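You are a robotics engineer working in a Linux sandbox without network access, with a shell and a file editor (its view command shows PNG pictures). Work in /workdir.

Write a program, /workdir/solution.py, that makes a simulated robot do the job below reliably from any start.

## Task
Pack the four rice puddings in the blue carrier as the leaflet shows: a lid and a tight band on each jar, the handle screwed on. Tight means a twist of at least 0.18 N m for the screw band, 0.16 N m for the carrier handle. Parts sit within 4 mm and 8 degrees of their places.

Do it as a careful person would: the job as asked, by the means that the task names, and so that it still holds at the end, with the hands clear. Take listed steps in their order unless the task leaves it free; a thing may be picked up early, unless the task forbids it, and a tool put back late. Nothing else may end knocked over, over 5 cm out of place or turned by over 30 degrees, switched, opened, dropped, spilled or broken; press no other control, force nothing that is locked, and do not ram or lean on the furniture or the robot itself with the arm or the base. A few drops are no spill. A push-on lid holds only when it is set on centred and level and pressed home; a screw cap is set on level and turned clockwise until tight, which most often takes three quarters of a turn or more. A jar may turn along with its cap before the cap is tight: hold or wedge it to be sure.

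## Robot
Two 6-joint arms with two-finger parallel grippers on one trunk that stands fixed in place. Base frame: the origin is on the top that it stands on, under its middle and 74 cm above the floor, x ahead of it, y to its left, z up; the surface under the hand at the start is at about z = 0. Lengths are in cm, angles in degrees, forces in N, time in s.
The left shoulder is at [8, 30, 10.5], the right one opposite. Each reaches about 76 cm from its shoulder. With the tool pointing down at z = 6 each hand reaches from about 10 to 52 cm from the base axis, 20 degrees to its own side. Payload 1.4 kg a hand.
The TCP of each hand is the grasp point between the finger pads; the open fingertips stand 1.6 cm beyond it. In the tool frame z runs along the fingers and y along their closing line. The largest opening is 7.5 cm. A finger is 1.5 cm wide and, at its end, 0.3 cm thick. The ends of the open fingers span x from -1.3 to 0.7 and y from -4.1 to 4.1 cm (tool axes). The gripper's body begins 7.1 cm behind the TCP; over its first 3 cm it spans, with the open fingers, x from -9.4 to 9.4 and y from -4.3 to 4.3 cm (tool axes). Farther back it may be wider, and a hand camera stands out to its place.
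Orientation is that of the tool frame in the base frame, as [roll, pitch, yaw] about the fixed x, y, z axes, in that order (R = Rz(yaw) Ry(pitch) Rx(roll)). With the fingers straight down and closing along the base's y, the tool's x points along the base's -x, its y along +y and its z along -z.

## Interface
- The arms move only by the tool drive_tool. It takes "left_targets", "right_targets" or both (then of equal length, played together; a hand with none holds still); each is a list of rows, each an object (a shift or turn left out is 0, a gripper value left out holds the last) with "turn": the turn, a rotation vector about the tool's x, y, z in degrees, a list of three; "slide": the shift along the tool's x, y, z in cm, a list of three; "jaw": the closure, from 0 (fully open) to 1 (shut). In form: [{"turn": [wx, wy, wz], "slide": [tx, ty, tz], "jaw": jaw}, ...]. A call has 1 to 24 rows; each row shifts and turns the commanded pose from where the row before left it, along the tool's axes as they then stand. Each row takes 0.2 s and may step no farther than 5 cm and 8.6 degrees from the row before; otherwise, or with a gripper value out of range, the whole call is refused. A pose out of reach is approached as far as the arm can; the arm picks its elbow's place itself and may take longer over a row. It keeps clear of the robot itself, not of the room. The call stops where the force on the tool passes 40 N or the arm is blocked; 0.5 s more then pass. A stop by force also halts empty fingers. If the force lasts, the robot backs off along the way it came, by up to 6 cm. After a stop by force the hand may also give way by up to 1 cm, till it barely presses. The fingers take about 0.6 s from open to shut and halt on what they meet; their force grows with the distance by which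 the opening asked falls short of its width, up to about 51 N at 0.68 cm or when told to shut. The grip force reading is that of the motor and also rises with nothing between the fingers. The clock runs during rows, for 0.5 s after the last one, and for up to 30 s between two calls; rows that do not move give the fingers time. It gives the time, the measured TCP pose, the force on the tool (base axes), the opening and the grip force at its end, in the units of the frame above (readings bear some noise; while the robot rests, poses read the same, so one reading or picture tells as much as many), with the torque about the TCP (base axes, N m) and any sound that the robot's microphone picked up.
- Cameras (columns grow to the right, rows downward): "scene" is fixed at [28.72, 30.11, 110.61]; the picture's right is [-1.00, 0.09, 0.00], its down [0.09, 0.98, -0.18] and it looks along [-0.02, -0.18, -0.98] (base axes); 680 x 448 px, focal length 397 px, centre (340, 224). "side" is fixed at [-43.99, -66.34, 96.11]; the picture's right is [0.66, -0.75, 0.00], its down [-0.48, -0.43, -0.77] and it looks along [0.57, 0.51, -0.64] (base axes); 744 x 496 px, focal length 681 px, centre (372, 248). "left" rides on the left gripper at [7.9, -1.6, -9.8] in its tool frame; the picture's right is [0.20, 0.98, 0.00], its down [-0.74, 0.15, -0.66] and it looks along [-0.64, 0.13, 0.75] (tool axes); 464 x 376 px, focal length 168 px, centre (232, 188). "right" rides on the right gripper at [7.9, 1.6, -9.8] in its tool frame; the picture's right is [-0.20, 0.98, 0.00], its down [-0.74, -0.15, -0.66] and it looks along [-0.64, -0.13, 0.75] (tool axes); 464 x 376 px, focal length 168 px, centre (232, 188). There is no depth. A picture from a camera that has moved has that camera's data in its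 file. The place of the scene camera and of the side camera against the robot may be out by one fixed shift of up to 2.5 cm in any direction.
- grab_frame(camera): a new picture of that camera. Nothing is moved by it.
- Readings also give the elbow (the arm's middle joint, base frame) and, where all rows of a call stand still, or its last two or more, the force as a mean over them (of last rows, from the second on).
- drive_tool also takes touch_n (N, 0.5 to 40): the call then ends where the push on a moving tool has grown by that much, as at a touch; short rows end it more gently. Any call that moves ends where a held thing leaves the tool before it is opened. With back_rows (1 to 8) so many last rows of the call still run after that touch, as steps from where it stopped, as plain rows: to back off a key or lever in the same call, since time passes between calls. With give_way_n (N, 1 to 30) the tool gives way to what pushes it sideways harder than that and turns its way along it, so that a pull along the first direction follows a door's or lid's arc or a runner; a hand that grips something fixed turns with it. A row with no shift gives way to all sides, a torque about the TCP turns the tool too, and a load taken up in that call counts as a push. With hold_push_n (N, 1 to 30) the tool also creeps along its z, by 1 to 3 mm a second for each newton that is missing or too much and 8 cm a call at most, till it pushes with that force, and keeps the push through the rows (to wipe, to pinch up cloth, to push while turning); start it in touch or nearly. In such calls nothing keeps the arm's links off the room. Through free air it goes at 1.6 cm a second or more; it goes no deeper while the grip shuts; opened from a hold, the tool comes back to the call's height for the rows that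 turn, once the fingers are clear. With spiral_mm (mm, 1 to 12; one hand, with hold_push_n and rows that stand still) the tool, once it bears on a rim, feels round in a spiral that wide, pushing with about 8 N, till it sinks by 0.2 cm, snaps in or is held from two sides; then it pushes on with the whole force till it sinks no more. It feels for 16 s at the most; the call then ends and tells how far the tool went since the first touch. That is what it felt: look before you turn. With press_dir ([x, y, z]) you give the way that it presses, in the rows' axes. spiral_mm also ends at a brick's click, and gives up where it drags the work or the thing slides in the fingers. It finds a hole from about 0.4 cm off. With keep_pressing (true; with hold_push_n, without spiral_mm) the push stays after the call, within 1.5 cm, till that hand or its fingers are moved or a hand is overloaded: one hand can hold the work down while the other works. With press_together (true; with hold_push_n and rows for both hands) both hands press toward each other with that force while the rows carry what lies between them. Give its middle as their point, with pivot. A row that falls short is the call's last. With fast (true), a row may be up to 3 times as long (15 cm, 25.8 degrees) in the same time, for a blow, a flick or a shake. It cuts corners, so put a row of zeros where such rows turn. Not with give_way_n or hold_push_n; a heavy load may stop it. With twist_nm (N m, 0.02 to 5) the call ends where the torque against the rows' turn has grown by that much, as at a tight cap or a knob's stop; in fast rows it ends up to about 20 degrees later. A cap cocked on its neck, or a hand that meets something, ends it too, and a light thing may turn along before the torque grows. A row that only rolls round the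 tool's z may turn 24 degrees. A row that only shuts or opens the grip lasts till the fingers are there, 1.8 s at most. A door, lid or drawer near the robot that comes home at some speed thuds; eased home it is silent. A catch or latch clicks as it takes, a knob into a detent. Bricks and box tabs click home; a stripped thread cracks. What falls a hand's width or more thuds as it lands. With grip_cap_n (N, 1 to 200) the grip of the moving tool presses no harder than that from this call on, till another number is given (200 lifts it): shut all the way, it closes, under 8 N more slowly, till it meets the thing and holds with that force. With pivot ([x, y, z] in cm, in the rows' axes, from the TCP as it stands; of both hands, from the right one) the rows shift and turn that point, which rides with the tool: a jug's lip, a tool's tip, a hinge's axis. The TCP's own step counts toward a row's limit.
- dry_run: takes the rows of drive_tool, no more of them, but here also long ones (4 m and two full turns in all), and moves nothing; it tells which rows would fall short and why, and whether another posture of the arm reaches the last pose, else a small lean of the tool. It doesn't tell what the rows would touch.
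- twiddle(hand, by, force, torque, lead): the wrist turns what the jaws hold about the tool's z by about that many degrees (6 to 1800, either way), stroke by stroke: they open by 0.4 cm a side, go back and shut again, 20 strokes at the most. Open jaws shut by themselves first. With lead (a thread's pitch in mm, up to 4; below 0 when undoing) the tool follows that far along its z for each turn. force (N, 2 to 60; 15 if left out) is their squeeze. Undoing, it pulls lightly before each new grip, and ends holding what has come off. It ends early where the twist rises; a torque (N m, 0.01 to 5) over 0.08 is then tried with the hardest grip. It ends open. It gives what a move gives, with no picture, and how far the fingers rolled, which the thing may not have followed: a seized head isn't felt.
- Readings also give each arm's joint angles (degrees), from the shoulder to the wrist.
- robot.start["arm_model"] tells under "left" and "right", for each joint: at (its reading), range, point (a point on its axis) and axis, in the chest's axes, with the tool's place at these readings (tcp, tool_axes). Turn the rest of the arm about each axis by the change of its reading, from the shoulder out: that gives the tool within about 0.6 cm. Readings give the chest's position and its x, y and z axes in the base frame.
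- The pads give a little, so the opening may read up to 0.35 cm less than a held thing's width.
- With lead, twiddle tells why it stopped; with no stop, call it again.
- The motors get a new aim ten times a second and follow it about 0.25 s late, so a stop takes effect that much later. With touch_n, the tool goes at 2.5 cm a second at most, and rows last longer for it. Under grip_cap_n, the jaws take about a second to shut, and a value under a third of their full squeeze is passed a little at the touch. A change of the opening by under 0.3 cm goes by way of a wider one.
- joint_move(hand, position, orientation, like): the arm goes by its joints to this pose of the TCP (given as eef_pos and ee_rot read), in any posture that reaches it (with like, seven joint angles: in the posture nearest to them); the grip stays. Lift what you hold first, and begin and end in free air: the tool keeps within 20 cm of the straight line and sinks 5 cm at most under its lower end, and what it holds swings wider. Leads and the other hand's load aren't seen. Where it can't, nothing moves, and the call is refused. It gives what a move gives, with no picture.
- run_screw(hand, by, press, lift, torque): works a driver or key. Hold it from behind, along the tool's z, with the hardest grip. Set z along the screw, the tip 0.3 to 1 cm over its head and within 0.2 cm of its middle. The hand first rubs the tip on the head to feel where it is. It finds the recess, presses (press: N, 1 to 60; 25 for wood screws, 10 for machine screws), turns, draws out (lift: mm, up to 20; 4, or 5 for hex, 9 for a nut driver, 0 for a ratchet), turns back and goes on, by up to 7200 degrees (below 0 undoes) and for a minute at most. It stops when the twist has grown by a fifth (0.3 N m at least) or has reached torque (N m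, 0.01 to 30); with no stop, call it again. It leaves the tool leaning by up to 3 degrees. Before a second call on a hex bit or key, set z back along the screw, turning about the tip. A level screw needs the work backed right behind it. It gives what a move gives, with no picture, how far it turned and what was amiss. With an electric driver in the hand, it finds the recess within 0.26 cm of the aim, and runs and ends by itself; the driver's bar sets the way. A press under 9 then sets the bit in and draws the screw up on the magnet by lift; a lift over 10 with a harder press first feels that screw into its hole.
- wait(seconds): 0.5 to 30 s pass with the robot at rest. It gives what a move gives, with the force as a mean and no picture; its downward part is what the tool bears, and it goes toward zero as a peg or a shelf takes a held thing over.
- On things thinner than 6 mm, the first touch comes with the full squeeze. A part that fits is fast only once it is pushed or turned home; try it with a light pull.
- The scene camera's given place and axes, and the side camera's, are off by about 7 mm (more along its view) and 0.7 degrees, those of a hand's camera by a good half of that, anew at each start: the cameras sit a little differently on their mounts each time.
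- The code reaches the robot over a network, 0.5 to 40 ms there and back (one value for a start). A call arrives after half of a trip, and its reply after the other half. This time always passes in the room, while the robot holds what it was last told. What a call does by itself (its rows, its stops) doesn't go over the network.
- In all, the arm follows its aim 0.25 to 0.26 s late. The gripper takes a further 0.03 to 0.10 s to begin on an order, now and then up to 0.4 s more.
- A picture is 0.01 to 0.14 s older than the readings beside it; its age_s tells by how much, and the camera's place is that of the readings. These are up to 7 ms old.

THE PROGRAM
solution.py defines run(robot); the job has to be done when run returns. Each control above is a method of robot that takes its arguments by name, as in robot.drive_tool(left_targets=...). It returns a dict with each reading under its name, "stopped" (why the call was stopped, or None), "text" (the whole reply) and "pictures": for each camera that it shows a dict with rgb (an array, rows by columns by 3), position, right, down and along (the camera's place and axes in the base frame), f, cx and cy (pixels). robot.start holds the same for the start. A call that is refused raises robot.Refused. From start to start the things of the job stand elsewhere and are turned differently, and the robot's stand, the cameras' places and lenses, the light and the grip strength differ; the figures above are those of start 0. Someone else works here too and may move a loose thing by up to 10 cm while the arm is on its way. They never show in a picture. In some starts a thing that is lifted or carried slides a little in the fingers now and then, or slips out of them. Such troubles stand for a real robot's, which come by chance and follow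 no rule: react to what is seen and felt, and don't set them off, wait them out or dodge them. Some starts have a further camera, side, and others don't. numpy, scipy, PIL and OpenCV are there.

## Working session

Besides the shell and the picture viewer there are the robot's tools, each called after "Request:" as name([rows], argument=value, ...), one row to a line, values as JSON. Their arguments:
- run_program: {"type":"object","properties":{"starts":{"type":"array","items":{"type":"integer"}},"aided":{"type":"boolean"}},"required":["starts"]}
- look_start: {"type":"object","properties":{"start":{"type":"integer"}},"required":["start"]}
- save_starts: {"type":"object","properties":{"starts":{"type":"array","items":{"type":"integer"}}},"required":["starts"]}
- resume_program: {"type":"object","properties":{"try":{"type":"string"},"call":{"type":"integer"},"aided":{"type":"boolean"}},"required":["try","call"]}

Start 0 reads:
t: 0.0
left_eef_pos: [39.8, 29.67, 10.29]
left_ee_rot: [-179.8, -1.3, -180.0]
left_contact_force: [0.7, 0.4, -1.0]
left_wrist_torque: [0.04, 0.03, -0.01]
left_grip_width: 7.49
left_finger_force: 0.1
left_joint angles: [0.4, 25.8, 0.0, 78.0, 77.4, 89.7, 0.4]
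left_elbow: [19.88, 30.14, 34.15]
right_eef_pos: [39.84, -29.63, 12.35]
right_ee_rot: [179.6, -0.6, 179.9]
right_contact_force: [0.3, -0.2, -0.4]
right_wrist_torque: [0.01, -0.03, 0.03]
right_grip_width: 7.52
right_finger_force: 0.2
right_joint angles: [0.4, 25.4, 0.0, 73.8, 81.4, 89.6, 0.5]
right_elbow: [19.47, -29.91, 34.34]
chest position: [0.01, 0.0, 10.49]
chest axes: [[1.0, 0.0, 0.0], [0.0, 1.0, 0.0], [0.0, 0.0, 1.0]]
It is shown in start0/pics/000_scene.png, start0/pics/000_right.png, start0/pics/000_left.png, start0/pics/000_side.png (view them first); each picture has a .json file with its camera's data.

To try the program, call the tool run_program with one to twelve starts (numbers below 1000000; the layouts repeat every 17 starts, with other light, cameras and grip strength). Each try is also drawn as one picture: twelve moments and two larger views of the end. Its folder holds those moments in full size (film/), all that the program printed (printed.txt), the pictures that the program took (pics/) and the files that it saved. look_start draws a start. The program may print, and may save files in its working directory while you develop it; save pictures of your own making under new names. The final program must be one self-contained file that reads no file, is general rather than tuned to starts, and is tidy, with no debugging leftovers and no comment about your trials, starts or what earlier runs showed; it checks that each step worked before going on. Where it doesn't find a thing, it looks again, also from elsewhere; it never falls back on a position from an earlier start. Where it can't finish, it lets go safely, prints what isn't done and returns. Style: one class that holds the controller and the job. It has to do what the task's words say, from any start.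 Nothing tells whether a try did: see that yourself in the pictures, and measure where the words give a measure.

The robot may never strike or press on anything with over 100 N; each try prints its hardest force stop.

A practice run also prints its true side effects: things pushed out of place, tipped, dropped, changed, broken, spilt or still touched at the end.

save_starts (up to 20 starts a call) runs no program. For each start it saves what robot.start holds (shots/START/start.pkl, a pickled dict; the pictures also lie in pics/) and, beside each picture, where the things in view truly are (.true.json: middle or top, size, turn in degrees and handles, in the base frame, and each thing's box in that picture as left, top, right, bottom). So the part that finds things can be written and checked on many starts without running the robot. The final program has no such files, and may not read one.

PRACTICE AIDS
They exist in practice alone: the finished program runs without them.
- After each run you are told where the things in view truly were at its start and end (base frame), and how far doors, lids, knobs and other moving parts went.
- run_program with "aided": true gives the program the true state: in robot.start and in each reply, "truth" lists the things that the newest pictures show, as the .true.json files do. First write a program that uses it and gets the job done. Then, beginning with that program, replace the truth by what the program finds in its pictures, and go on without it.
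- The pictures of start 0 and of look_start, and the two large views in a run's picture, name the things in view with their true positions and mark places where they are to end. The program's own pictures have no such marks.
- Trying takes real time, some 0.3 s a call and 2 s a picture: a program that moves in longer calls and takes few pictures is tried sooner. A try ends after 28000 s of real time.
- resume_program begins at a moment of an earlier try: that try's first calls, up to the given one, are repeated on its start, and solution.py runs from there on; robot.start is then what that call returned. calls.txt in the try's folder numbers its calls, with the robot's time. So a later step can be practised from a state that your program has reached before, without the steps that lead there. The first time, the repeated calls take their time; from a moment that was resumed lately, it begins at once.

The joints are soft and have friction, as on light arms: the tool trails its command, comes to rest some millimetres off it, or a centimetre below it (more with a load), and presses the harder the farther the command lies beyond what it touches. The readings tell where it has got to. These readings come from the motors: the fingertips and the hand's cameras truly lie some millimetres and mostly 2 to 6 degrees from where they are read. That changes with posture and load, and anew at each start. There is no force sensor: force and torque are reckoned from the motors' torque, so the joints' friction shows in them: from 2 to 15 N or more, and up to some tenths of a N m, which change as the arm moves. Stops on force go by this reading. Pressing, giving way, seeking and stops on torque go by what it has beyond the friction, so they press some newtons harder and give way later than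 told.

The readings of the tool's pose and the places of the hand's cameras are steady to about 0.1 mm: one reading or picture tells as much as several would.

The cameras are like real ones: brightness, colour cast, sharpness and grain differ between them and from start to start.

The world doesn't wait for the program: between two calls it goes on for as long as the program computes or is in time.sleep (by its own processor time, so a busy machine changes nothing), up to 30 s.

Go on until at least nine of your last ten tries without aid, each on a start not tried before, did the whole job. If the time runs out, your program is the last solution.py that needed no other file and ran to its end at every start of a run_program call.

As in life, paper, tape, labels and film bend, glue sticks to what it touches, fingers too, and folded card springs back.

```bash
cd /workdir; ls -laR . | head -50; cat start0/pics/*.json; nproc; free -g
```

```text
.:
total 16
drwxr-xr-x  4 agent agent 4096 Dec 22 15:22 .
drwxr-xr-x 22 root  root  4096 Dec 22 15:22 ..
drwxr-xr-x  2 agent agent 4096 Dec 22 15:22 pics
drwxr-xr-x  3 agent agent 4096 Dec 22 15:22 start0

./pics:
total 8
drwxr-xr-x 2 agent agent 4096 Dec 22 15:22 .
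drwxr-xr-x 4 agent agent 4096 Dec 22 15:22 ..

./start0:
total 12
drwxr-xr-x 3 agent agent 4096 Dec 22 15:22 .
drwxr-xr-x 4 agent agent 4096 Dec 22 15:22 ..
drwxr-xr-x 2 agent agent 4096 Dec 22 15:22 pics

./start0/pics:
total 1520
drwxr-xr-x 2 agent agent   4096 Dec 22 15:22 .
drwxr-xr-x 3 agent agent   4096 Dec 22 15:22 ..
-rw-r--r-- 1 agent agent    195 Jan  1  1970 000_left.json
-rw-r--r-- 1 agent agent 249233 Jan  1  1970 000_left.png
-rw-r--r-- 1 agent agent    196 Jan  1  1970 000_right.json
-rw-r--r-- 1 agent agent 242331 Jan  1  1970 000_right.png
-rw-r--r-- 1 agent agent    195 Jan  1  1970 000_scene.json
-rw-r--r-- 1 agent agent 471985 Jan  1  1970 000_scene.png
-rw-r--r-- 1 agent agent    197 Jan  1  1970 000_side.json
-rw-r--r-- 1 agent agent 560022 Jan  1  1970 000_side.png
{"position": [32.16, 28.08, 20.25], "right": [-0.2033, 0.9791, 0.0014], "down": [0.7523, 0.1553, 0.6403], "along": [0.6266, 0.1312, -0.7681], "f": 167.7, "cx": 232.0, "cy": 188.0, "age_s": 0.043}{"position": [32.12, -28.12, 22.31], "right": [0.2039, 0.979, 0.0055], "down": [0.7447, -0.1588, 0.6481], "along": [0.6354, -0.1281, -0.7615], "f": 167.7, "cx": 232.0, "cy": 188.0, "age_s": 0.022}{"position": [28.72, 30.11, 110.61], "right": [-0.9963, 0.0864, 0.0], "down": [0.085, 0.9798, -0.1808], "along": [-0.0156, -0.1801, -0.9835], "f": 397.0, "cx": 340.0, "cy": 224.0, "age_s": 0.025}{"position": [-43.99, -66.34, 96.11], "right": [0.6623, -0.7492, 0.0], "down": [-0.4812, -0.4254, -0.7664], "along": [0.5742, 0.5076, -0.6423], "f": 681.4, "cx": 372.0, "cy": 248.0, "age_s": 0.032}2
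               total        used        free      shared  buff/cache   available
Mem:               3           0           3           0           0           3
Swap:              0           0           0
```

View /workdir/start0/pics/000_scene.png

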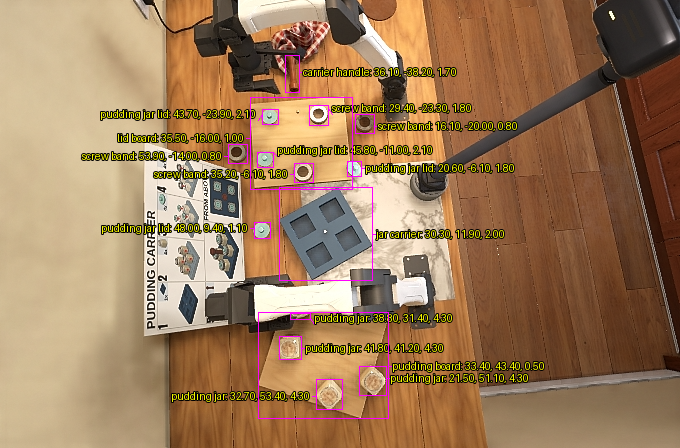

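View /workdir/start0/pics/000_side.png

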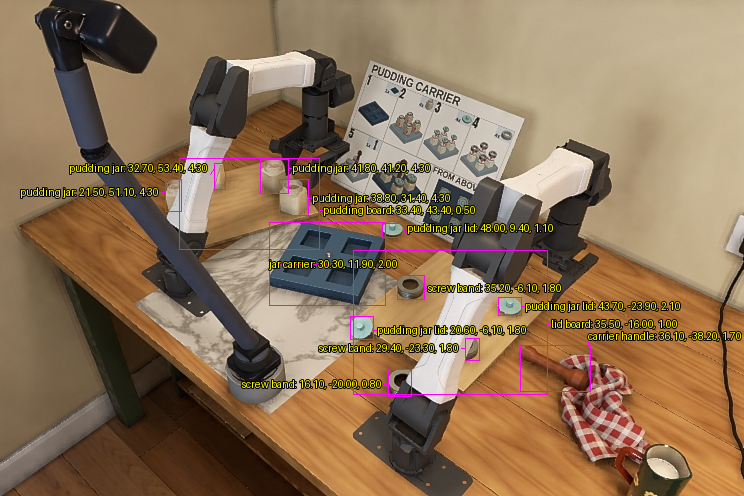

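View /workdir/start0/pics/000_left.png

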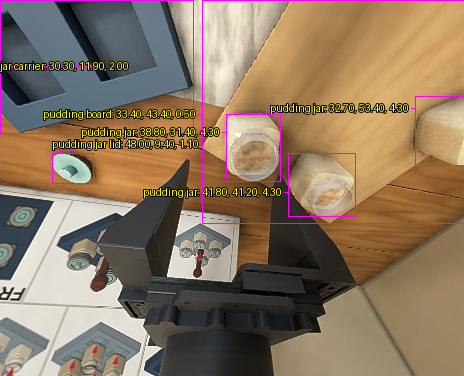

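View /workdir/start0/pics/000_right.png

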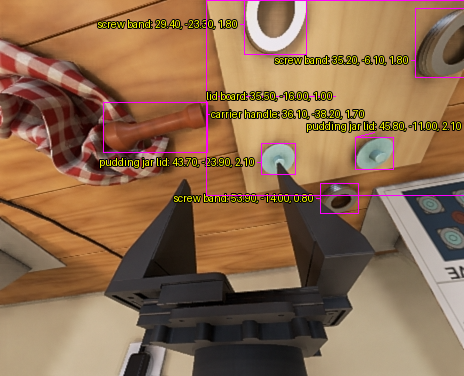

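Request:
save_starts(starts=[0,1,2,3,4,5,6,7,8,9,10,11,12,13,14,15,16])

```text
shots/0: start.pkl, pics/000_scene.true.json, pics/000_right.true.json, pics/000_left.true.json, pics/000_side.true.json
shots/1: start.pkl, pics/000_scene.true.json, pics/000_right.true.json, pics/000_left.true.json, pics/000_side.true.json
shots/2: start.pkl, pics/000_scene.true.json, pics/000_right.true.json, pics/000_left.true.json, pics/000_side.true.json
shots/3: start.pkl, pics/000_scene.true.json, pics/000_right.true.json, pics/000_left.true.json, pics/000_side.true.json
shots/4: start.pkl, pics/000_scene.true.json, pics/000_right.true.json, pics/000_left.true.json, pics/000_side.true.json
shots/5: start.pkl, pics/000_scene.true.json, pics/000_right.true.json, pics/000_left.true.json, pics/000_side.true.json
shots/6: start.pkl, pics/000_scene.true.json, pics/000_right.true.json, pics/000_left.true.json, pics/000_side.true.json
shots/7: start.pkl, pics/000_scene.true.json, pics/000_right.true.json, pics/000_left.true.json, pics/000_side.true.json
shots/8: start.pkl, pics/000_scene.true.json, pics/000_right.true.json, pics/000_left.true.json, pics/000_side.true.json
shots/9: start.pkl, pics/000_scene.true.json, pics/000_right.true.json, pics/000_left.true.json, pics/000_side.true.json
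shots/10: start.pkl, pics/000_scene.true.json, pics/000_right.true.json, pics/000_left.true.json, pics/000_side.true.json
shots/11: start.pkl, pics/000_scene.true.json, pics/000_right.true.json, pics/000_left.true.json, pics/000_side.true.json
shots/12: start.pkl, pics/000_scene.true.json, pics/000_right.true.json, pics/000_left.true.json, pics/000_side.true.json
shots/13: start.pkl, pics/000_scene.true.json, pics/000_right.true.json, pics/000_left.true.json, pics/000_side.true.json
shots/14: start.pkl, pics/000_scene.true.json, pics/000_right.true.json, pics/000_left.true.json, pics/000_side.true.json
shots/15: start.pkl, pics/000_scene.true.json, pics/000_right.true.json, pics/000_left.true.json, pics/000_side.true.json
shots/16: start.pkl, pics/000_scene.true.json, pics/000_right.true.json, pics/000_left.true.json, pics/000_side.true.json
```

```bash
cd /workdir; ls -la shots/0 shots/0/pics; cat shots/0/pics/000_scene.true.json; python3 -c "
import pickle
d=pickle.load(open('shots/0/start.pkl','rb'))
for k,v in d.items():
    if k=='pictures':
        for c,p in v.items(): print(c,{a:(b.shape if hasattr(b,'shape') and a=='rgb' else b) for a,b in p.items()})
    else: print(k,':',v)
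"; python3 -V; python3 -c "import cv2,scipy,numpy;print(cv2.__version__,scipy.__version__,numpy.__version__)"; pip list 2>/dev/null; which gcc g++
```

```text
shots/0:
total 3016
drwxr-xr-x  3 agent agent    4096 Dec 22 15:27 .
drwxr-xr-x 19 agent agent    4096 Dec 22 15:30 ..
drwxr-xr-x  2 agent agent    4096 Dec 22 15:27 pics
-rw-r--r--  1 agent agent 3072784 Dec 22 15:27 start.pkl

shots/0/pics:
total 1528
drwxr-xr-x 2 agent agent   4096 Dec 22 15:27 .
drwxr-xr-x 3 agent agent   4096 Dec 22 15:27 ..
-rw-r--r-- 1 agent agent    195 Jan  1  1970 000_left.json
-rw-r--r-- 1 agent agent 250343 Jan  1  1970 000_left.png
-rw-r--r-- 1 agent agent   2297 Jan  1  1970 000_left.true.json
-rw-r--r-- 1 agent agent    196 Jan  1  1970 000_right.json
-rw-r--r-- 1 agent agent 240242 Jan  1  1970 000_right.png
-rw-r--r-- 1 agent agent   2327 Jan  1  1970 000_right.true.json
-rw-r--r-- 1 agent agent    195 Jan  1  1970 000_scene.json
-rw-r--r-- 1 agent agent 459949 Jan  1  1970 000_scene.png
-rw-r--r-- 1 agent agent   2593 Jan  1  1970 000_scene.true.json
-rw-r--r-- 1 agent agent    197 Jan  1  1970 000_side.json
-rw-r--r-- 1 agent agent 561714 Jan  1  1970 000_side.png
-rw-r--r-- 1 agent agent   2538 Jan  1  1970 000_side.true.json
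{"time_s": 0.0, "things": [{"name": "jar carrier", "centre": [30.3, 11.9, 2.0], "size": [19.0, 19.0, 4.0], "yaw": 25.0, "tilt": 0, "foot_top_z": [0.0, 4.0], "box": [279, 187, 372, 280]}, {"name": "pudding jar", "centre": [21.5, 51.1, 4.3], "size": [5.2, 5.2, 6.6], "yaw": 44.0, "tilt": 0, "foot_top_z": [1.0, 7.6], "box": [359, 366, 386, 395]}, {"name": "pudding jar lid", "centre": [45.8, -11.0, 2.1], "size": [4.5, 4.5, 2.2], "yaw": 97.0, "tilt": 0, "foot_top_z": [1.0, 3.2], "box": [257, 152, 273, 167]}, {"name": "pudding jar", "centre": [41.8, 41.2, 4.3], "size": [5.2, 5.2, 6.6], "yaw": 89.0, "tilt": 0, "foot_top_z": [1.0, 7.6], "box": [279, 336, 301, 359]}, {"name": "pudding jar lid", "centre": [43.7, -23.9, 2.1], "size": [4.5, 4.5, 2.2], "yaw": 23.0, "tilt": 0, "foot_top_z": [1.0, 3.2], "box": [262, 109, 278, 124]}, {"name": "pudding jar", "centre": [32.7, 53.4, 4.3], "size": [5.2, 5.2, 6.6], "yaw": 130.0, "tilt": 0, "foot_top_z": [1.0, 7.6], "box": [316, 379, 342, 409]}, {"name": "pudding jar lid", "centre": [48.0, 9.4, 1.1], "size": [4.5, 4.5, 2.2], "yaw": 31.0, "tilt": 0, "foot_top_z": [0.0, 2.2], "box": [254, 222, 270, 238]}, {"name": "pudding jar", "centre": [38.8, 31.4, 4.3], "size": [5.2, 5.2, 6.6], "yaw": 103.0, "tilt": 0, "foot_top_z": [1.0, 7.6], "box": [290, 313, 310, 319]}, {"name": "pudding jar lid", "centre": [20.6, -6.1, 1.8], "size": [4.5, 4.5, 2.2], "yaw": -106.0, "tilt": 28, "foot_top_z": [-0.6, 4.1], "box": [347, 161, 361, 176]}, {"name": "screw band", "centre": [35.2, -6.1, 1.8], "size": [5.3, 5.3, 1.6], "yaw": 111.0, "tilt": 0, "foot_top_z": [1.0, 2.6], "box": [294, 163, 313, 182]}, {"name": "screw band", "centre": [53.9, -14.0, 0.8], "size": [5.3, 5.3, 1.6], "yaw": -3.0, "tilt": 0, "foot_top_z": [0.0, 1.6], "box": [228, 144, 247, 163]}, {"name": "screw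 band", "centre": [29.4, -23.3, 1.8], "size": [5.3, 5.3, 1.6], "yaw": -87.0, "tilt": 0, "foot_top_z": [1.0, 2.6], "box": [309, 105, 328, 125]}, {"name": "screw band", "centre": [16.1, -20.0, 0.8], "size": [5.3, 5.3, 1.6], "yaw": 177.0, "tilt": 0, "foot_top_z": [0.0, 1.6], "box": [355, 114, 374, 133]}, {"name": "carrier handle", "centre": [36.1, -38.2, 1.7], "size": [3.6, 3.6, 12.2], "yaw": 2.0, "tilt": 87, "foot_top_z": [-1.0, 4.3], "box": [285, 55, 299, 92]}, {"name": "pudding board", "centre": [33.4, 43.4, 0.5], "size": [26.0, 28.0, 1.0], "yaw": -112.0, "tilt": 0, "foot_top_z": [0.0, 1.0], "box": [258, 312, 388, 418]}, {"name": "lid board", "centre": [35.5, -16.0, 1.0], "size": [26.0, 28.0, 2.0], "yaw": -90.0, "tilt": 0, "foot_top_z": [0.0, 2.0], "box": [250, 97, 352, 189]}]}stopped : None
text : t: 0.0
left_eef_pos: [39.8, 29.67, 10.29]
left_ee_rot: [-179.8, -1.3, -180.0]
left_contact_force: [0.7, 0.4, -1.0]
left_wrist_torque: [0.04, 0.03, -0.01]
left_grip_width: 7.49
left_finger_force: 0.1
left_joint angles: [0.4, 25.8, 0.0, 78.0, 77.4, 89.7, 0.4]
left_elbow: [19.88, 30.14, 34.15]
right_eef_pos: [39.84, -29.63, 12.35]
right_ee_rot: [179.6, -0.6, 179.9]
right_contact_force: [0.3, -0.2, -0.4]
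right_wrist_torque: [0.01, -0.03, 0.03]
right_grip_width: 7.52
right_finger_force: 0.2
right_joint angles: [0.4, 25.4, 0.0, 73.8, 81.4, 89.6, 0.5]
right_elbow: [19.47, -29.91, 34.34]
chest position: [0.01, 0.0, 10.49]
chest axes: [[1.0, 0.0, 0.0], [0.0, 1.0, 0.0], [0.0, 0.0, 1.0]]
t : 0.0
left_eef_pos : [39.8, 29.67, 10.29]
left_ee_rot : [-179.8, -1.3, -180.0]
left_contact_force : [0.7, 0.4, -1.0]
left_wrist_torque : [0.04, 0.03, -0.01]
left_grip_width : 7.49
left_finger_force : 0.1
left_joint angles : [0.4, 25.8, 0.0, 78.0, 77.4, 89.7, 0.4]
left_elbow : [19.88, 30.14, 34.15]
right_eef_pos : [39.84, -29.63, 12.35]
right_ee_rot : [179.6, -0.6, 179.9]
right_contact_force : [0.3, -0.2, -0.4]
right_wrist_torque : [0.01, -0.03, 0.03]
right_grip_width : 7.52
right_finger_force : 0.2
right_joint angles : [0.4, 25.4, 0.0, 73.8, 81.4, 89.6, 0.5]
right_elbow : [19.47, -29.91, 34.34]
chest position : [0.01, 0.0, 10.49]
chest axes : [[1.0, 0.0, 0.0], [0.0, 1.0, 0.0], [0.0, 0.0, 1.0]]
scene {'position': array([ 28.72,  30.11, 110.61]), 'right': array([-0.9963,  0.0864,  0.    ]), 'down': array([ 0.085 ,  0.9798, -0.1808]), 'along': array([-0.0156, -0.1801, -0.9835]), 'f': 397.0, 'cx': 340.0, 'cy': 224.0, 'age_s': 0.025, 'rgb': (448, 680, 3)}
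right {'position': array([ 32.12, -28.12,  22.31]), 'right': array([0.2039, 0.979 , 0.0055]), 'down': array([ 0.7447, -0.1588,  0.6481]), 'along': array([ 0.6354, -0.1281, -0.7615]), 'f': 167.7, 'cx': 232.0, 'cy': 188.0, 'age_s': 0.022, 'rgb': (376, 464, 3)}
left {'position': array([32.16, 28.08, 20.25]), 'right': array([-0.2033,  0.9791,  0.0014]), 'down': array([0.7523, 0.1553, 0.6403]), 'along': array([ 0.6266,  0.1312, -0.7681]), 'f': 167.7, 'cx': 232.0, 'cy': 188.0, 'age_s': 0.043, 'rgb': (376, 464, 3)}
side {'position': array([-43.99, -66.34,  96.11]), 'right': array([ 0.6623, -0.7492,  0.    ]), 'down': array([-0.4812, -0.4254, -0.7664]), 'along': array([ 0.5742,  0.5076, -0.6423]), 'f': 681.4, 'cx': 372.0, 'cy': 248.0, 'age_s': 0.032, 'rgb': (496, 744, 3)}
arm_model : {'left': {'at': [0.4, 25.81, 0.0, 78.04, 77.4, 89.74, 0.41], 'range': [[-148.0, 173.0], [-88.0, 118.0], [0.0, 0.0], [2.0, 175.0], [-88.0, 88.0], [2.0, 178.0], [-118.0, 118.0]], 'point': [[6.0, 30.0, -4.09], [8.0, 29.98, 0.0], [8.0, 29.98, 0.0], [19.49, 29.9, 23.77], [44.72, 29.72, 23.73], [48.51, 29.7, 16.25], [44.48, 29.71, 12.8]], 'axis': [[0.0, 0.0, -1.0], [0.007, 1.0, 0.0], [0.0, 0.0, 0.0], [0.007, 1.0, 0.0], [0.007, 1.0, 0.0], [0.9997, -0.007, -0.0218], [0.0218, 0.0043, 0.9998]], 'slides': [False, False, False, False, False, False, False], 'tcp': [39.79, 29.66, -0.2], 'tool_axes': [[-0.9998, -0.0001, 0.0218], [-0.0002, 1.0, -0.0043], [-0.0218, -0.0043, -0.9998]]}, 'right': {'at': [0.4, 25.43, 0.0, 73.8, 81.36, 89.63, 0.46], 'range': [[-148.0, 173.0], [-88.0, 118.0], [0.0, 0.0], [2.0, 175.0], [-88.0, 88.0], [2.0, 178.0], [-118.0, 118.0]], 'point': [[6.0, -30.0, -4.09], [8.0, -29.98, 0.0], [8.0, -29.98, 0.0], [19.34, -29.9, 23.85], [44.48, -29.73, 25.84], [48.35, -29.71, 18.4], [44.37, -29.71, 14.91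]], 'axis': [[0.0, 0.0, 1.0], [-0.007, 1.0, 0.0], [0.0, 0.0, 0.0], [-0.007, 1.0, 0.0], [-0.007, 1.0, 0.0], [-0.9999, -0.007, 0.0103], [-0.0104, 0.0063, -0.9999]], 'slides': [False, False, False, False, False, False, False], 'tcp': [39.83, -29.62, 1.86], 'tool_axes': [[-0.9999, 0.001, 0.0104], [0.0011, 1.0, 0.0063], [-0.0104, 0.0063, -0.9999]]}}
Python 3.13.15
4.12.0 1.16.1 2.3.5which: no gcc in (/usr/local/sbin:/usr/local/bin:/usr/sbin:/usr/bin:/sbin:/bin)
which: no g++ in (/usr/local/sbin:/usr/local/bin:/usr/sbin:/usr/bin:/sbin:/bin)
```

```bash
cd /workdir; mkdir -p v; python3 -c "
import cv2,numpy as np
im=cv2.imread('shots/0/pics/000_side.png')
c=im[50:260,320:540]
cv2.imwrite('v/a.png',cv2.resize(c,None,fx=5,fy=5,interpolation=cv2.INTER_CUBIC))
im=cv2.imread('shots/0/pics/000_scene.png')
c=im[40:430,130:450]
cv2.imwrite('v/b.png',cv2.resize(np.ascontiguousarray(np.rot90(c,-1)),None,fx=4,fy=4,interpolation=cv2.INTER_CUBIC))
"
python3 -c "
import json,glob
for s in range(17):
    seen={}
    for f in sorted(glob.glob(f'shots/{s}/pics/*.true.json')):
        for t in json.load(open(f))['things']:
            seen[(t['name'],tuple(t['centre']))]=t
    if s<4:
      print('--',s)
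      for k in sorted(seen):
        t=seen[k]; print({a:b for a,b in t.items() if a not in('box',)})
"
```

```text
-- 0
{'name': 'carrier handle', 'centre': [36.1, -38.2, 1.7], 'size': [3.6, 3.6, 12.2], 'yaw': 2.0, 'tilt': 87, 'foot_top_z': [-1.0, 4.3]}
{'name': 'jar carrier', 'centre': [30.3, 11.9, 2.0], 'size': [19.0, 19.0, 4.0], 'yaw': 25.0, 'tilt': 0, 'foot_top_z': [0.0, 4.0]}
{'name': 'lid board', 'centre': [35.5, -16.0, 1.0], 'size': [26.0, 28.0, 2.0], 'yaw': -90.0, 'tilt': 0, 'foot_top_z': [0.0, 2.0]}
{'name': 'pudding board', 'centre': [33.4, 43.4, 0.5], 'size': [26.0, 28.0, 1.0], 'yaw': -112.0, 'tilt': 0, 'foot_top_z': [0.0, 1.0]}
{'name': 'pudding jar', 'centre': [21.5, 51.1, 4.3], 'size': [5.2, 5.2, 6.6], 'yaw': 44.0, 'tilt': 0, 'foot_top_z': [1.0, 7.6]}
{'name': 'pudding jar', 'centre': [32.7, 53.4, 4.3], 'size': [5.2, 5.2, 6.6], 'yaw': 130.0, 'tilt': 0, 'foot_top_z': [1.0, 7.6]}
{'name': 'pudding jar', 'centre': [38.8, 31.4, 4.3], 'size': [5.2, 5.2, 6.6], 'yaw': 103.0, 'tilt': 0, 'foot_top_z': [1.0, 7.6]}
{'name': 'pudding jar', 'centre': [41.8, 41.2, 4.3], 'size': [5.2, 5.2, 6.6], 'yaw': 89.0, 'tilt': 0, 'foot_top_z': [1.0, 7.6]}
{'name': 'pudding jar lid', 'centre': [20.6, -6.1, 1.8], 'size': [4.5, 4.5, 2.2], 'yaw': -106.0, 'tilt': 28, 'foot_top_z': [-0.6, 4.1]}
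{'name': 'pudding jar lid', 'centre': [43.7, -23.9, 2.1], 'size': [4.5, 4.5, 2.2], 'yaw': 23.0, 'tilt': 0, 'foot_top_z': [1.0, 3.2]}
{'name': 'pudding jar lid', 'centre': [45.8, -11.0, 2.1], 'size': [4.5, 4.5, 2.2], 'yaw': 97.0, 'tilt': 0, 'foot_top_z': [1.0, 3.2]}
{'name': 'pudding jar lid', 'centre': [48.0, 9.4, 1.1], 'size': [4.5, 4.5, 2.2], 'yaw': 31.0, 'tilt': 0, 'foot_top_z': [0.0, 2.2]}
{'name': 'screw band', 'centre': [16.1, -20.0, 0.8], 'size': [5.3, 5.3, 1.6], 'yaw': 177.0, 'tilt': 0, 'foot_top_z': [0.0, 1.6]}
{'name': 'screw band', 'centre': [29.4, -23.3, 1.8], 'size': [5.3, 5.3, 1.6], 'yaw': -87.0, 'tilt': 0, 'foot_top_z': [1.0, 2.6]}
{'name': 'screw band', 'centre': [35.2, -6.1, 1.8], 'size': [5.3, 5.3, 1.6], 'yaw': 111.0, 'tilt': 0, 'foot_top_z': [1.0, 2.6]}
{'name': 'screw band', 'centre': [53.9, -14.0, 0.8], 'size': [5.3, 5.3, 1.6], 'yaw': -3.0, 'tilt': 0, 'foot_top_z': [0.0, 1.6]}
-- 1
{'name': 'carrier handle', 'centre': [22.2, -10.2, 6.1], 'size': [3.6, 3.6, 12.2], 'yaw': -152.0, 'tilt': 0, 'foot_top_z': [0.0, 12.2]}
{'name': 'jar carrier', 'centre': [40.5, 5.9, 2.0], 'size': [19.0, 19.0, 4.0], 'yaw': 8.0, 'tilt': 0, 'foot_top_z': [0.0, 4.0]}
{'name': 'lid board', 'centre': [35.5, -26.0, 1.0], 'size': [26.0, 28.0, 2.0], 'yaw': -90.0, 'tilt': 0, 'foot_top_z': [0.0, 2.0]}
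{'name': 'pudding board', 'centre': [35.6, 33.0, 0.5], 'size': [26.0, 28.0, 1.0], 'yaw': -93.0, 'tilt': 0, 'foot_top_z': [0.0, 1.0]}
{'name': 'pudding jar', 'centre': [18.2, 21.3, 3.8], 'size': [5.2, 5.2, 6.6], 'yaw': 98.0, 'tilt': 13, 'foot_top_z': [0.0, 7.6]}
{'name': 'pudding jar', 'centre': [19.9, 32.6, 4.0], 'size': [5.2, 5.2, 6.6], 'yaw': 55.0, 'tilt': 16, 'foot_top_z': [-0.2, 8.1]}
{'name': 'pudding jar', 'centre': [35.6, 44.1, 4.3], 'size': [5.2, 5.2, 6.6], 'yaw': 66.0, 'tilt': 0, 'foot_top_z': [1.0, 7.6]}
{'name': 'pudding jar', 'centre': [51.4, 38.6, 4.0], 'size': [5.2, 5.2, 6.6], 'yaw': -16.0, 'tilt': 18, 'foot_top_z': [-0.1, 8.1]}
{'name': 'pudding jar lid', 'centre': [18.4, 0.1, 1.1], 'size': [4.5, 4.5, 2.2], 'yaw': 30.0, 'tilt': 0, 'foot_top_z': [0.0, 2.2]}
{'name': 'pudding jar lid', 'centre': [30.7, -10.4, 1.1], 'size': [4.5, 4.5, 2.2], 'yaw': 92.0, 'tilt': 0, 'foot_top_z': [0.0, 2.2]}
{'name': 'pudding jar lid', 'centre': [39.9, -42.5, 1.1], 'size': [4.5, 4.5, 2.2], 'yaw': -117.0, 'tilt': 0, 'foot_top_z': [0.0, 2.2]}
{'name': 'pudding jar lid', 'centre': [48.4, -9.5, 1.1], 'size': [4.5, 4.5, 2.2], 'yaw': -29.0, 'tilt': 0, 'foot_top_z': [0.0, 2.2]}
{'name': 'screw band', 'centre': [23.4, -34.9, 1.8], 'size': [5.3, 5.3, 1.6], 'yaw': -115.0, 'tilt': 0, 'foot_top_z': [1.0, 2.6]}
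{'name': 'screw band', 'centre': [38.9, -12.2, 1.6], 'size': [5.3, 5.3, 1.6], 'yaw': 172.0, 'tilt': 18, 'foot_top_z': [-0.1, 3.3]}
{'name': 'screw band', 'centre': [46.0, -26.0, 1.8], 'size': [5.3, 5.3, 1.6], 'yaw': 90.0, 'tilt': 0, 'foot_top_z': [1.0, 2.6]}
{'name': 'screw band', 'centre': [54.4, -24.1, 0.8], 'size': [5.3, 5.3, 1.6], 'yaw': 113.0, 'tilt': 0, 'foot_top_z': [0.0, 1.6]}
-- 2
{'name': 'carrier handle', 'centre': [16.3, -18.5, 6.1], 'size': [3.6, 3.6, 12.2], 'yaw': -56.0, 'tilt': 0, 'foot_top_z': [0.0, 12.2]}
{'name': 'jar carrier', 'centre': [40.6, 10.7, 2.0], 'size': [19.0, 19.0, 4.0], 'yaw': -12.0, 'tilt': 0, 'foot_top_z': [0.0, 4.0]}
{'name': 'lid board', 'centre': [35.5, -16.0, 1.0], 'size': [26.0, 28.0, 2.0], 'yaw': -90.0, 'tilt': 0, 'foot_top_z': [0.0, 2.0]}
{'name': 'pudding board', 'centre': [35.5, 42.0, 0.5], 'size': [26.0, 28.0, 1.0], 'yaw': -90.0, 'tilt': 0, 'foot_top_z': [0.0, 1.0]}
{'name': 'pudding jar', 'centre': [23.8, 21.2, 3.3], 'size': [5.2, 5.2, 6.6], 'yaw': 24.0, 'tilt': 0, 'foot_top_z': [0.0, 6.6]}
{'name': 'pudding jar', 'centre': [25.6, 45.9, 4.3], 'size': [5.2, 5.2, 6.6], 'yaw': 178.0, 'tilt': 0, 'foot_top_z': [1.0, 7.6]}
{'name': 'pudding jar', 'centre': [29.2, 56.4, 4.0], 'size': [5.2, 5.2, 6.6], 'yaw': -43.0, 'tilt': 18, 'foot_top_z': [-0.3, 8.3]}
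{'name': 'pudding jar', 'centre': [37.1, 29.5, 4.3], 'size': [5.2, 5.2, 6.6], 'yaw': 57.0, 'tilt': 0, 'foot_top_z': [1.0, 7.6]}
{'name': 'pudding jar lid', 'centre': [17.2, -3.7, 1.1], 'size': [4.5, 4.5, 2.2], 'yaw': -179.0, 'tilt': 0, 'foot_top_z': [0.0, 2.2]}
{'name': 'pudding jar lid', 'centre': [27.4, -23.9, 2.1], 'size': [4.5, 4.5, 2.2], 'yaw': 142.0, 'tilt': 0, 'foot_top_z': [1.0, 3.2]}
{'name': 'pudding jar lid', 'centre': [37.9, -9.3, 2.1], 'size': [4.5, 4.5, 2.2], 'yaw': -112.0, 'tilt': 0, 'foot_top_z': [1.0, 3.2]}
{'name': 'pudding jar lid', 'centre': [45.5, -16.2, 2.1], 'size': [4.5, 4.5, 2.2], 'yaw': -25.0, 'tilt': 0, 'foot_top_z': [1.0, 3.2]}
{'name': 'screw band', 'centre': [20.0, 10.9, 0.8], 'size': [5.3, 5.3, 1.6], 'yaw': 107.0, 'tilt': 0, 'foot_top_z': [0.0, 1.6]}
{'name': 'screw band', 'centre': [31.2, -33.3, 0.8], 'size': [5.3, 5.3, 1.6], 'yaw': -158.0, 'tilt': 0, 'foot_top_z': [0.0, 1.6]}
{'name': 'screw band', 'centre': [47.5, -24.8, 1.8], 'size': [5.3, 5.3, 1.6], 'yaw': 118.0, 'tilt': 0, 'foot_top_z': [1.0, 2.6]}
{'name': 'screw band', 'centre': [55.3, -15.5, 0.8], 'size': [5.3, 5.3, 1.6], 'yaw': -15.0, 'tilt': 0, 'foot_top_z': [0.0, 1.6]}
-- 3
{'name': 'carrier handle', 'centre': [16.3, -18.6, 1.6], 'size': [3.6, 3.6, 12.2], 'yaw': 175.0, 'tilt': 87, 'foot_top_z': [-0.9, 4.2]}
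{'name': 'jar carrier', 'centre': [36.7, 3.5, 2.0], 'size': [19.0, 19.0, 4.0], 'yaw': -97.0, 'tilt': 0, 'foot_top_z': [0.0, 4.0]}
{'name': 'lid board', 'centre': [35.1, -27.3, 1.0], 'size': [26.0, 28.0, 2.0], 'yaw': -94.0, 'tilt': 0, 'foot_top_z': [0.0, 2.0]}
{'name': 'pudding board', 'centre': [34.3, 33.3, 0.5], 'size': [26.0, 28.0, 1.0], 'yaw': -94.0, 'tilt': 0, 'foot_top_z': [0.0, 1.0]}
{'name': 'pudding jar', 'centre': [28.7, 43.8, 4.3], 'size': [5.2, 5.2, 6.6], 'yaw': -26.0, 'tilt': 0, 'foot_top_z': [1.0, 7.6]}
{'name': 'pudding jar', 'centre': [38.3, 18.7, 4.1], 'size': [5.2, 5.2, 6.6], 'yaw': 39.0, 'tilt': 19, 'foot_top_z': [-0.3, 8.4]}
{'name': 'pudding jar', 'centre': [47.2, 31.4, 4.3], 'size': [5.2, 5.2, 6.6], 'yaw': -89.0, 'tilt': 0, 'foot_top_z': [1.0, 7.6]}
{'name': 'pudding jar', 'centre': [48.6, 43.1, 4.3], 'size': [5.2, 5.2, 6.6], 'yaw': -42.0, 'tilt': 0, 'foot_top_z': [1.0, 7.6]}
{'name': 'pudding jar lid', 'centre': [21.9, -4.8, 1.1], 'size': [4.5, 4.5, 2.2], 'yaw': -179.0, 'tilt': 0, 'foot_top_z': [0.0, 2.2]}
{'name': 'pudding jar lid', 'centre': [33.8, -22.3, 2.1], 'size': [4.5, 4.5, 2.2], 'yaw': 54.0, 'tilt': 0, 'foot_top_z': [1.0, 3.2]}
{'name': 'pudding jar lid', 'centre': [34.6, -31.3, 2.1], 'size': [4.5, 4.5, 2.2], 'yaw': 69.0, 'tilt': 0, 'foot_top_z': [1.0, 3.2]}
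{'name': 'pudding jar lid', 'centre': [39.0, -15.0, 2.1], 'size': [4.5, 4.5, 2.2], 'yaw': -167.0, 'tilt': 0, 'foot_top_z': [1.0, 3.2]}
{'name': 'screw band', 'centre': [24.7, -26.5, 1.8], 'size': [5.3, 5.3, 1.6], 'yaw': 86.0, 'tilt': 0, 'foot_top_z': [1.0, 2.6]}
{'name': 'screw band', 'centre': [26.3, -37.1, 1.8], 'size': [5.3, 5.3, 1.6], 'yaw': 122.0, 'tilt': 0, 'foot_top_z': [1.0, 2.6]}
{'name': 'screw band', 'centre': [44.5, -40.0, 1.8], 'size': [5.3, 5.3, 1.6], 'yaw': 111.0, 'tilt': 0, 'foot_top_z': [1.0, 2.6]}
{'name': 'screw band', 'centre': [47.8, -27.0, 1.8], 'size': [5.3, 5.3, 1.6], 'yaw': -171.0, 'tilt': 0, 'foot_top_z': [1.0, 2.6]}
```

View /workdir/v/a.png

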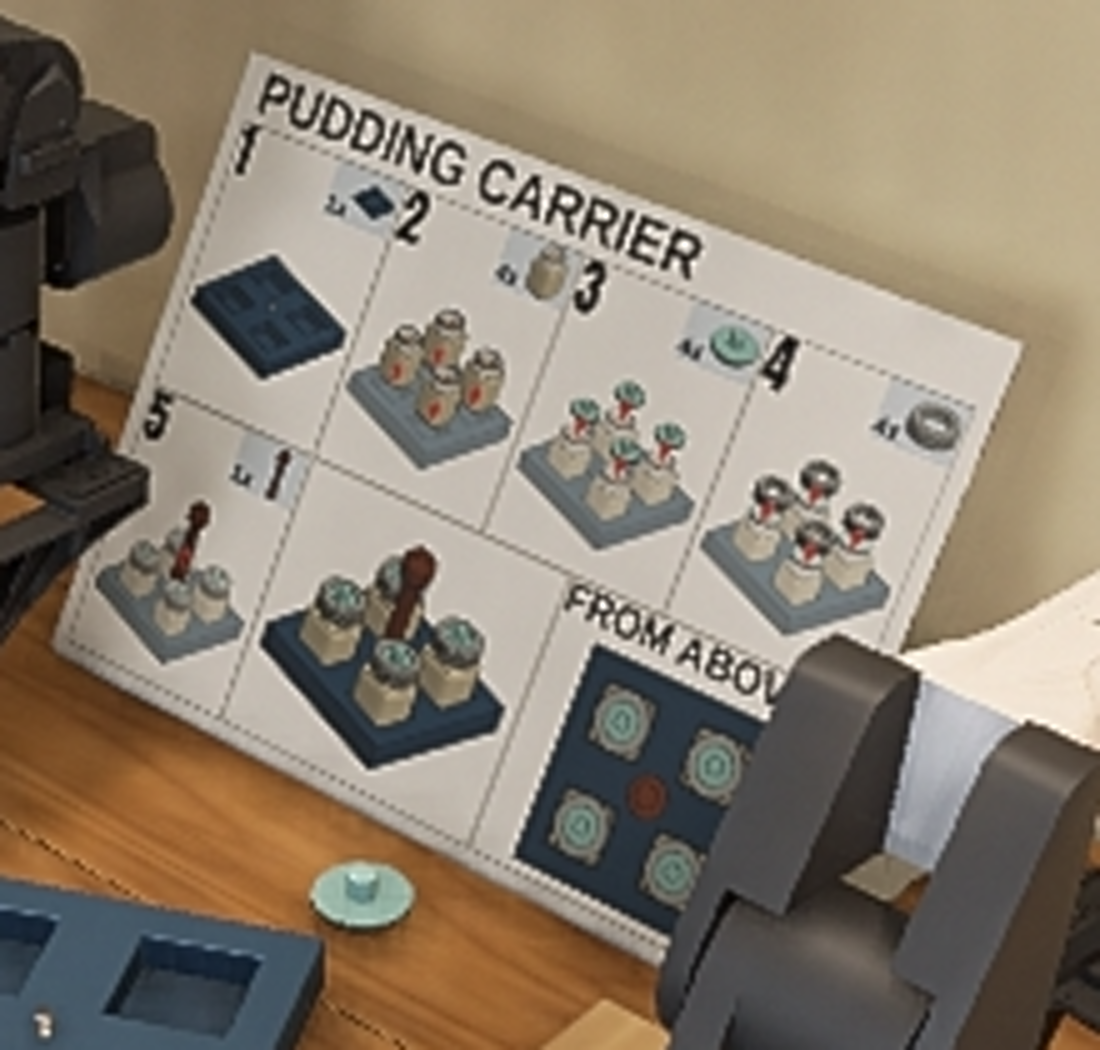

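View /workdir/v/b.png

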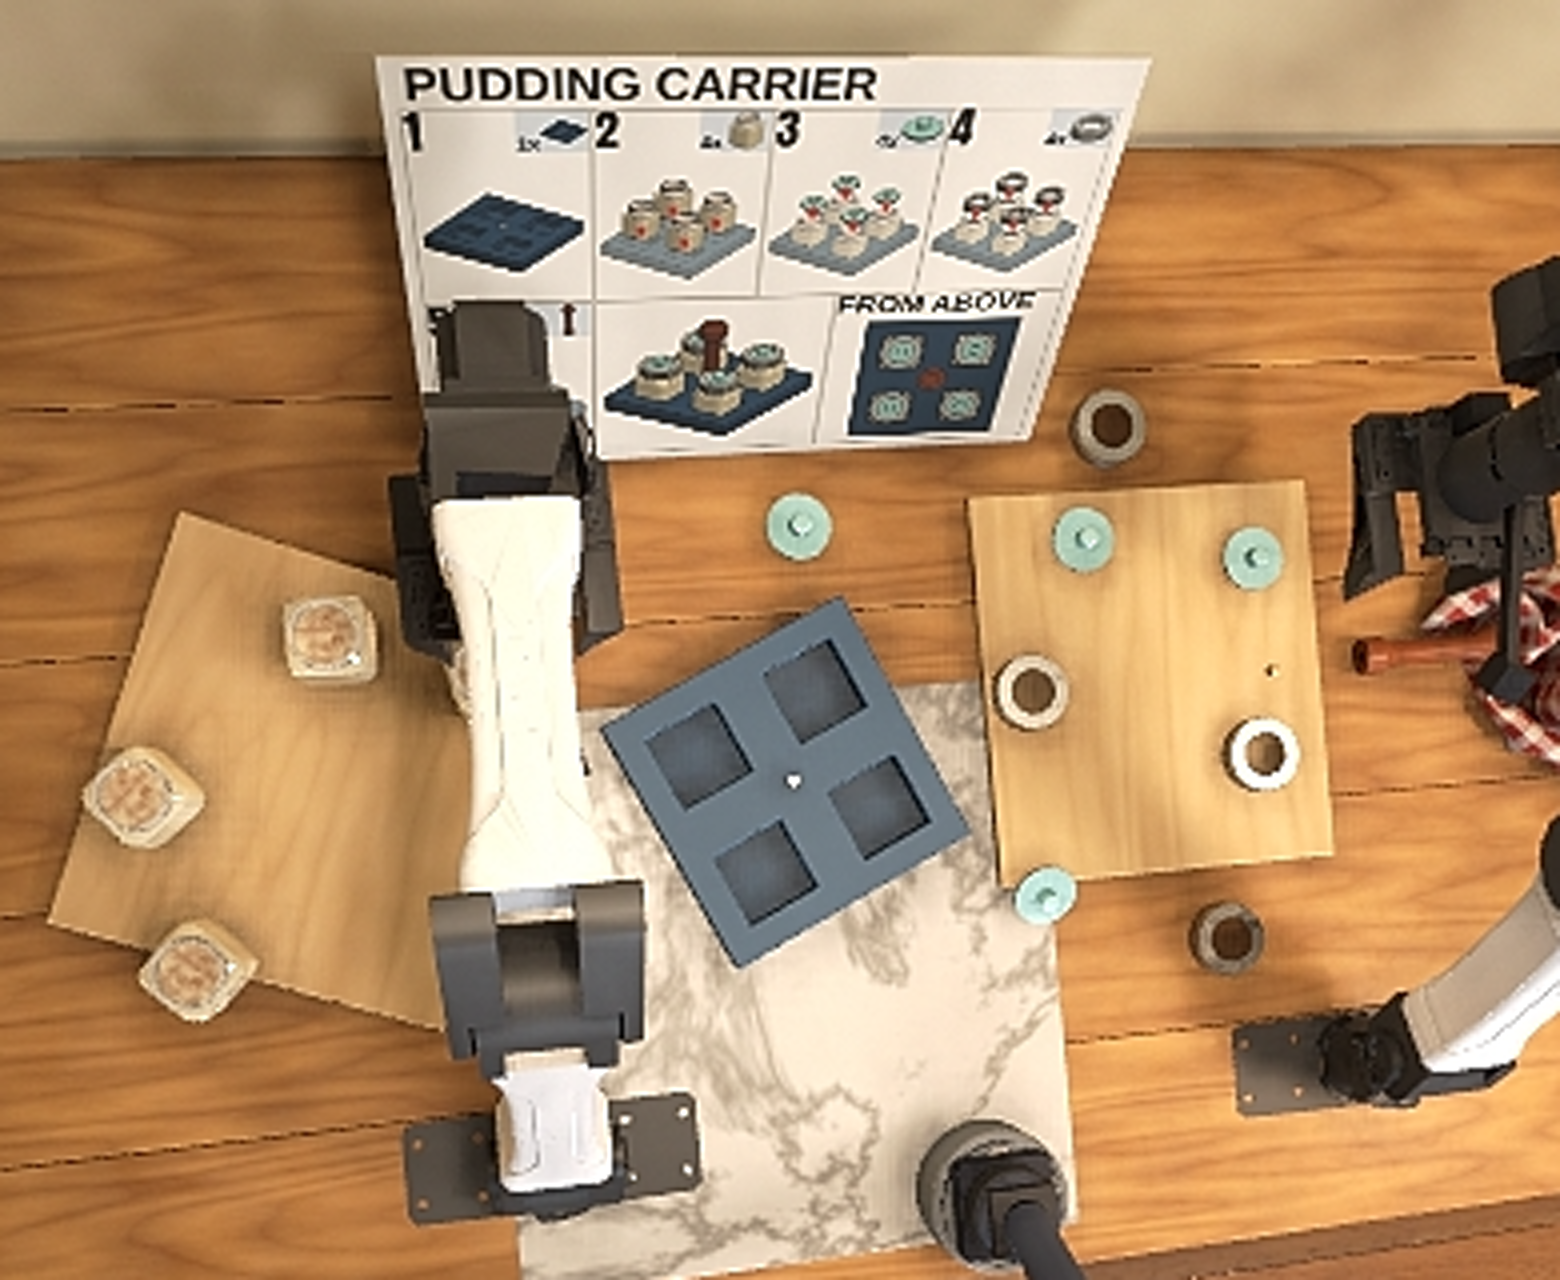

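```bash
cd /workdir; cat > truth.py <<'E'
import json,glob
def things(s):
    seen={}
    for f in sorted(glob.glob(f'/workdir/shots/{s}/pics/*.true.json')):
        for t in json.load(open(f))['things']:
            seen[(t['name'],tuple(t['centre']))]=t
    return [seen[k] for k in sorted(seen)]
E
python3 -c "
from truth import *
import pickle
for s in range(17):
    d=pickle.load(open(f'shots/{s}/start.pkl','rb'))
    print('--',s,list(d['pictures']),d['pictures']['scene']['position'],d['pictures']['scene']['f'],d['pictures']['scene']['rgb'].shape,d['pictures']['left']['f'],d['pictures']['right']['f'],d['left_eef_pos'],d['right_eef_pos'],d['chest position'])
    by={}
    for t in things(s):
        by.setdefault(t['name'],[]).append('(%.0f,%.0f,%.1f y%d%s)'%(*t['centre'],t['yaw'],' T%d'%t['tilt'] if t['tilt'] else ''))
    for k,v in by.items(): print('   ',k,' '.join(v))
"
python3 -c "
import cv2,numpy as np
ims=[cv2.imread(f'shots/{s}/pics/000_scene.png') for s in range(17)]
print([i.shape for i in ims])
for k in range(3):
  L=[]
  for s in range(k*6,k*6+6):
    im=ims[s%17].copy(); cv2.putText(im,str(s),(10,30),0,1,(0,0,255),2); L.append(im)
  cv2.imwrite(f'v/m{k}.png',np.vstack([np.hstack(L[:3]),np.hstack(L[3:])]))
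"
```

```text
-- 0 ['scene', 'right', 'left', 'side'] [ 28.72  30.11 110.61] 397.0 (448, 680, 3) 167.7 167.7 [39.8, 29.67, 10.29] [39.84, -29.63, 12.35] [0.01, 0.0, 10.49]
    carrier handle (36,-38,1.7 y2 T87)
    jar carrier (30,12,2.0 y25)
    lid board (36,-16,1.0 y-90)
    pudding board (33,43,0.5 y-112)
    pudding jar (22,51,4.3 y44) (33,53,4.3 y130) (39,31,4.3 y103) (42,41,4.3 y89)
    pudding jar lid (21,-6,1.8 y-106 T28) (44,-24,2.1 y23) (46,-11,2.1 y97) (48,9,1.1 y31)
    screw band (16,-20,0.8 y177) (29,-23,1.8 y-87) (35,-6,1.8 y111) (54,-14,0.8 y-3)
-- 1 ['scene', 'right', 'left', 'side'] [ -6.75  32.08 139.6 ] 604.0 (448, 680, 3) 167.7 167.7 [39.73, 29.65, 11.04] [39.79, -29.68, 11.81] [-0.0, 0.01, 10.5]
    carrier handle (22,-10,6.1 y-152)
    jar carrier (40,6,2.0 y8)
    lid board (36,-26,1.0 y-90)
    pudding board (36,33,0.5 y-93)
    pudding jar (18,21,3.8 y98 T13) (20,33,4.0 y55 T16) (36,44,4.3 y66) (51,39,4.0 y-16 T18)
    pudding jar lid (18,0,1.1 y30) (31,-10,1.1 y92) (40,-42,1.1 y-117) (48,-10,1.1 y-29)
    screw band (23,-35,1.8 y-115) (39,-12,1.6 y172 T18) (46,-26,1.8 y90) (54,-24,0.8 y113)
-- 2 ['scene', 'right', 'left', 'side'] [ -31.63 -113.09  113.08] 615.4 (448, 680, 3) 167.7 167.7 [39.76, 29.66, 11.04] [39.83, -29.62, 11.82] [0.01, -0.01, 10.49]
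    carrier handle (16,-18,6.1 y-56)
    jar carrier (41,11,2.0 y-12)
    lid board (36,-16,1.0 y-90)
    pudding board (36,42,0.5 y-90)
    pudding jar (24,21,3.3 y24) (26,46,4.3 y178) (29,56,4.0 y-43 T18) (37,30,4.3 y57)
    pudding jar lid (17,-4,1.1 y-179) (27,-24,2.1 y142) (38,-9,2.1 y-112) (46,-16,2.1 y-25)
    screw band (20,11,0.8 y107) (31,-33,0.8 y-158) (48,-25,1.8 y118) (55,-16,0.8 y-15)
-- 3 ['scene', 'right', 'left', 'side'] [-10.19 -64.44  72.6 ] 561.4 (448, 680, 3) 167.7 167.7 [39.72, 29.65, 10.51] [39.89, -29.66, 11.58] [-0.01, 0.0, 10.52]
    carrier handle (16,-19,1.6 y175 T87)
    jar carrier (37,4,2.0 y-97)
    lid board (35,-27,1.0 y-94)
    pudding board (34,33,0.5 y-94)
    pudding jar (29,44,4.3 y-26) (38,19,4.1 y39 T19) (47,31,4.3 y-89) (49,43,4.3 y-42)
    pudding jar lid (22,-5,1.1 y-179) (34,-22,2.1 y54) (35,-31,2.1 y69) (39,-15,2.1 y-167)
    screw band (25,-26,1.8 y86) (26,-37,1.8 y122) (44,-40,1.8 y111) (48,-27,1.8 y-171)
-- 4 ['scene', 'right', 'left', 'side'] [ -38.21 -109.45  113.84] 615.4 (448, 680, 3) 167.7 167.7 [39.66, 29.69, 11.03] [39.79, -29.69, 11.83] [-0.0, 0.01, 10.51]
    carrier handle (33,1,6.1 y-140)
    jar carrier (39,16,2.0 y-80)
    lid board (36,-16,1.0 y-90)
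    pudding board (37,42,0.5 y-91)
    pudding jar (20,27,3.3 y30) (20,19,3.3 y-177) (26,35,4.3 y93) (48,35,4.3 y-110)
    pudding jar lid (18,-11,1.1 y138) (29,-31,1.3 y34 T7) (42,-5,2.1 y15) (53,-22,1.1 y-174)
    screw band (17,10,0.8 y-38) (21,-2,1.3 y36 T12) (33,-16,1.8 y-99) (44,-27,1.8 y83)
-- 5 ['scene', 'right', 'left', 'side'] [-46.42 -61.67 150.68] 615.4 (448, 680, 3) 167.7 167.7 [39.7, 29.66, 10.95] [39.77, -29.71, 11.83] [-0.0, -0.0, 10.49]
    carrier handle (27,-4,7.1 y179)
    jar carrier (41,12,2.0 y7)
    lid board (36,-16,1.0 y-90)
    pudding board (35,39,0.5 y-99)
    pudding jar (17,30,3.9 y-153 T14) (22,39,4.3 y-123) (22,47,4.3 y172) (36,40,4.3 y-9)
    pudding jar lid (16,8,1.1 y165) (21,-0,1.1 y164) (29,-31,1.1 y-154) (37,-4,2.1 y61)
    screw band (16,-12,0.8 y-159) (25,9,0.8 y-164) (35,-13,1.8 y78) (56,-14,0.8 y-117)
-- 6 ['scene', 'right', 'left', 'side'] [ 57.04 -58.23  92.89] 367.9 (448, 680, 3) 167.7 167.7 [39.8, 29.7, 10.99] [19.56, -52.42, 11.62] [-0.01, -0.01, 10.5]
[(448, 680, 3), (448, 680, 3), (448, 680, 3), (448, 680, 3), (448, 680, 3), (448, 680, 3), (448, 680, 3), (448, 680, 3), (448, 680, 3), (448, 680, 3), (448, 680, 3), (448, 680, 3), (448, 680, 3), (448, 680, 3), (448, 680, 3), (448, 680, 3), (448, 680, 3)]Traceback (most recent call last):
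  File "<string>", line 9, in <module>
    by.setdefault(t['name'],[]).append('(%.0f,%.0f,%.1f y%d%s)'%(*t['centre'],t['yaw'],' T%d'%t['tilt'] if t['tilt'] else ''))
                                                                              ~^^^^^^^
KeyError: 'yaw'
```

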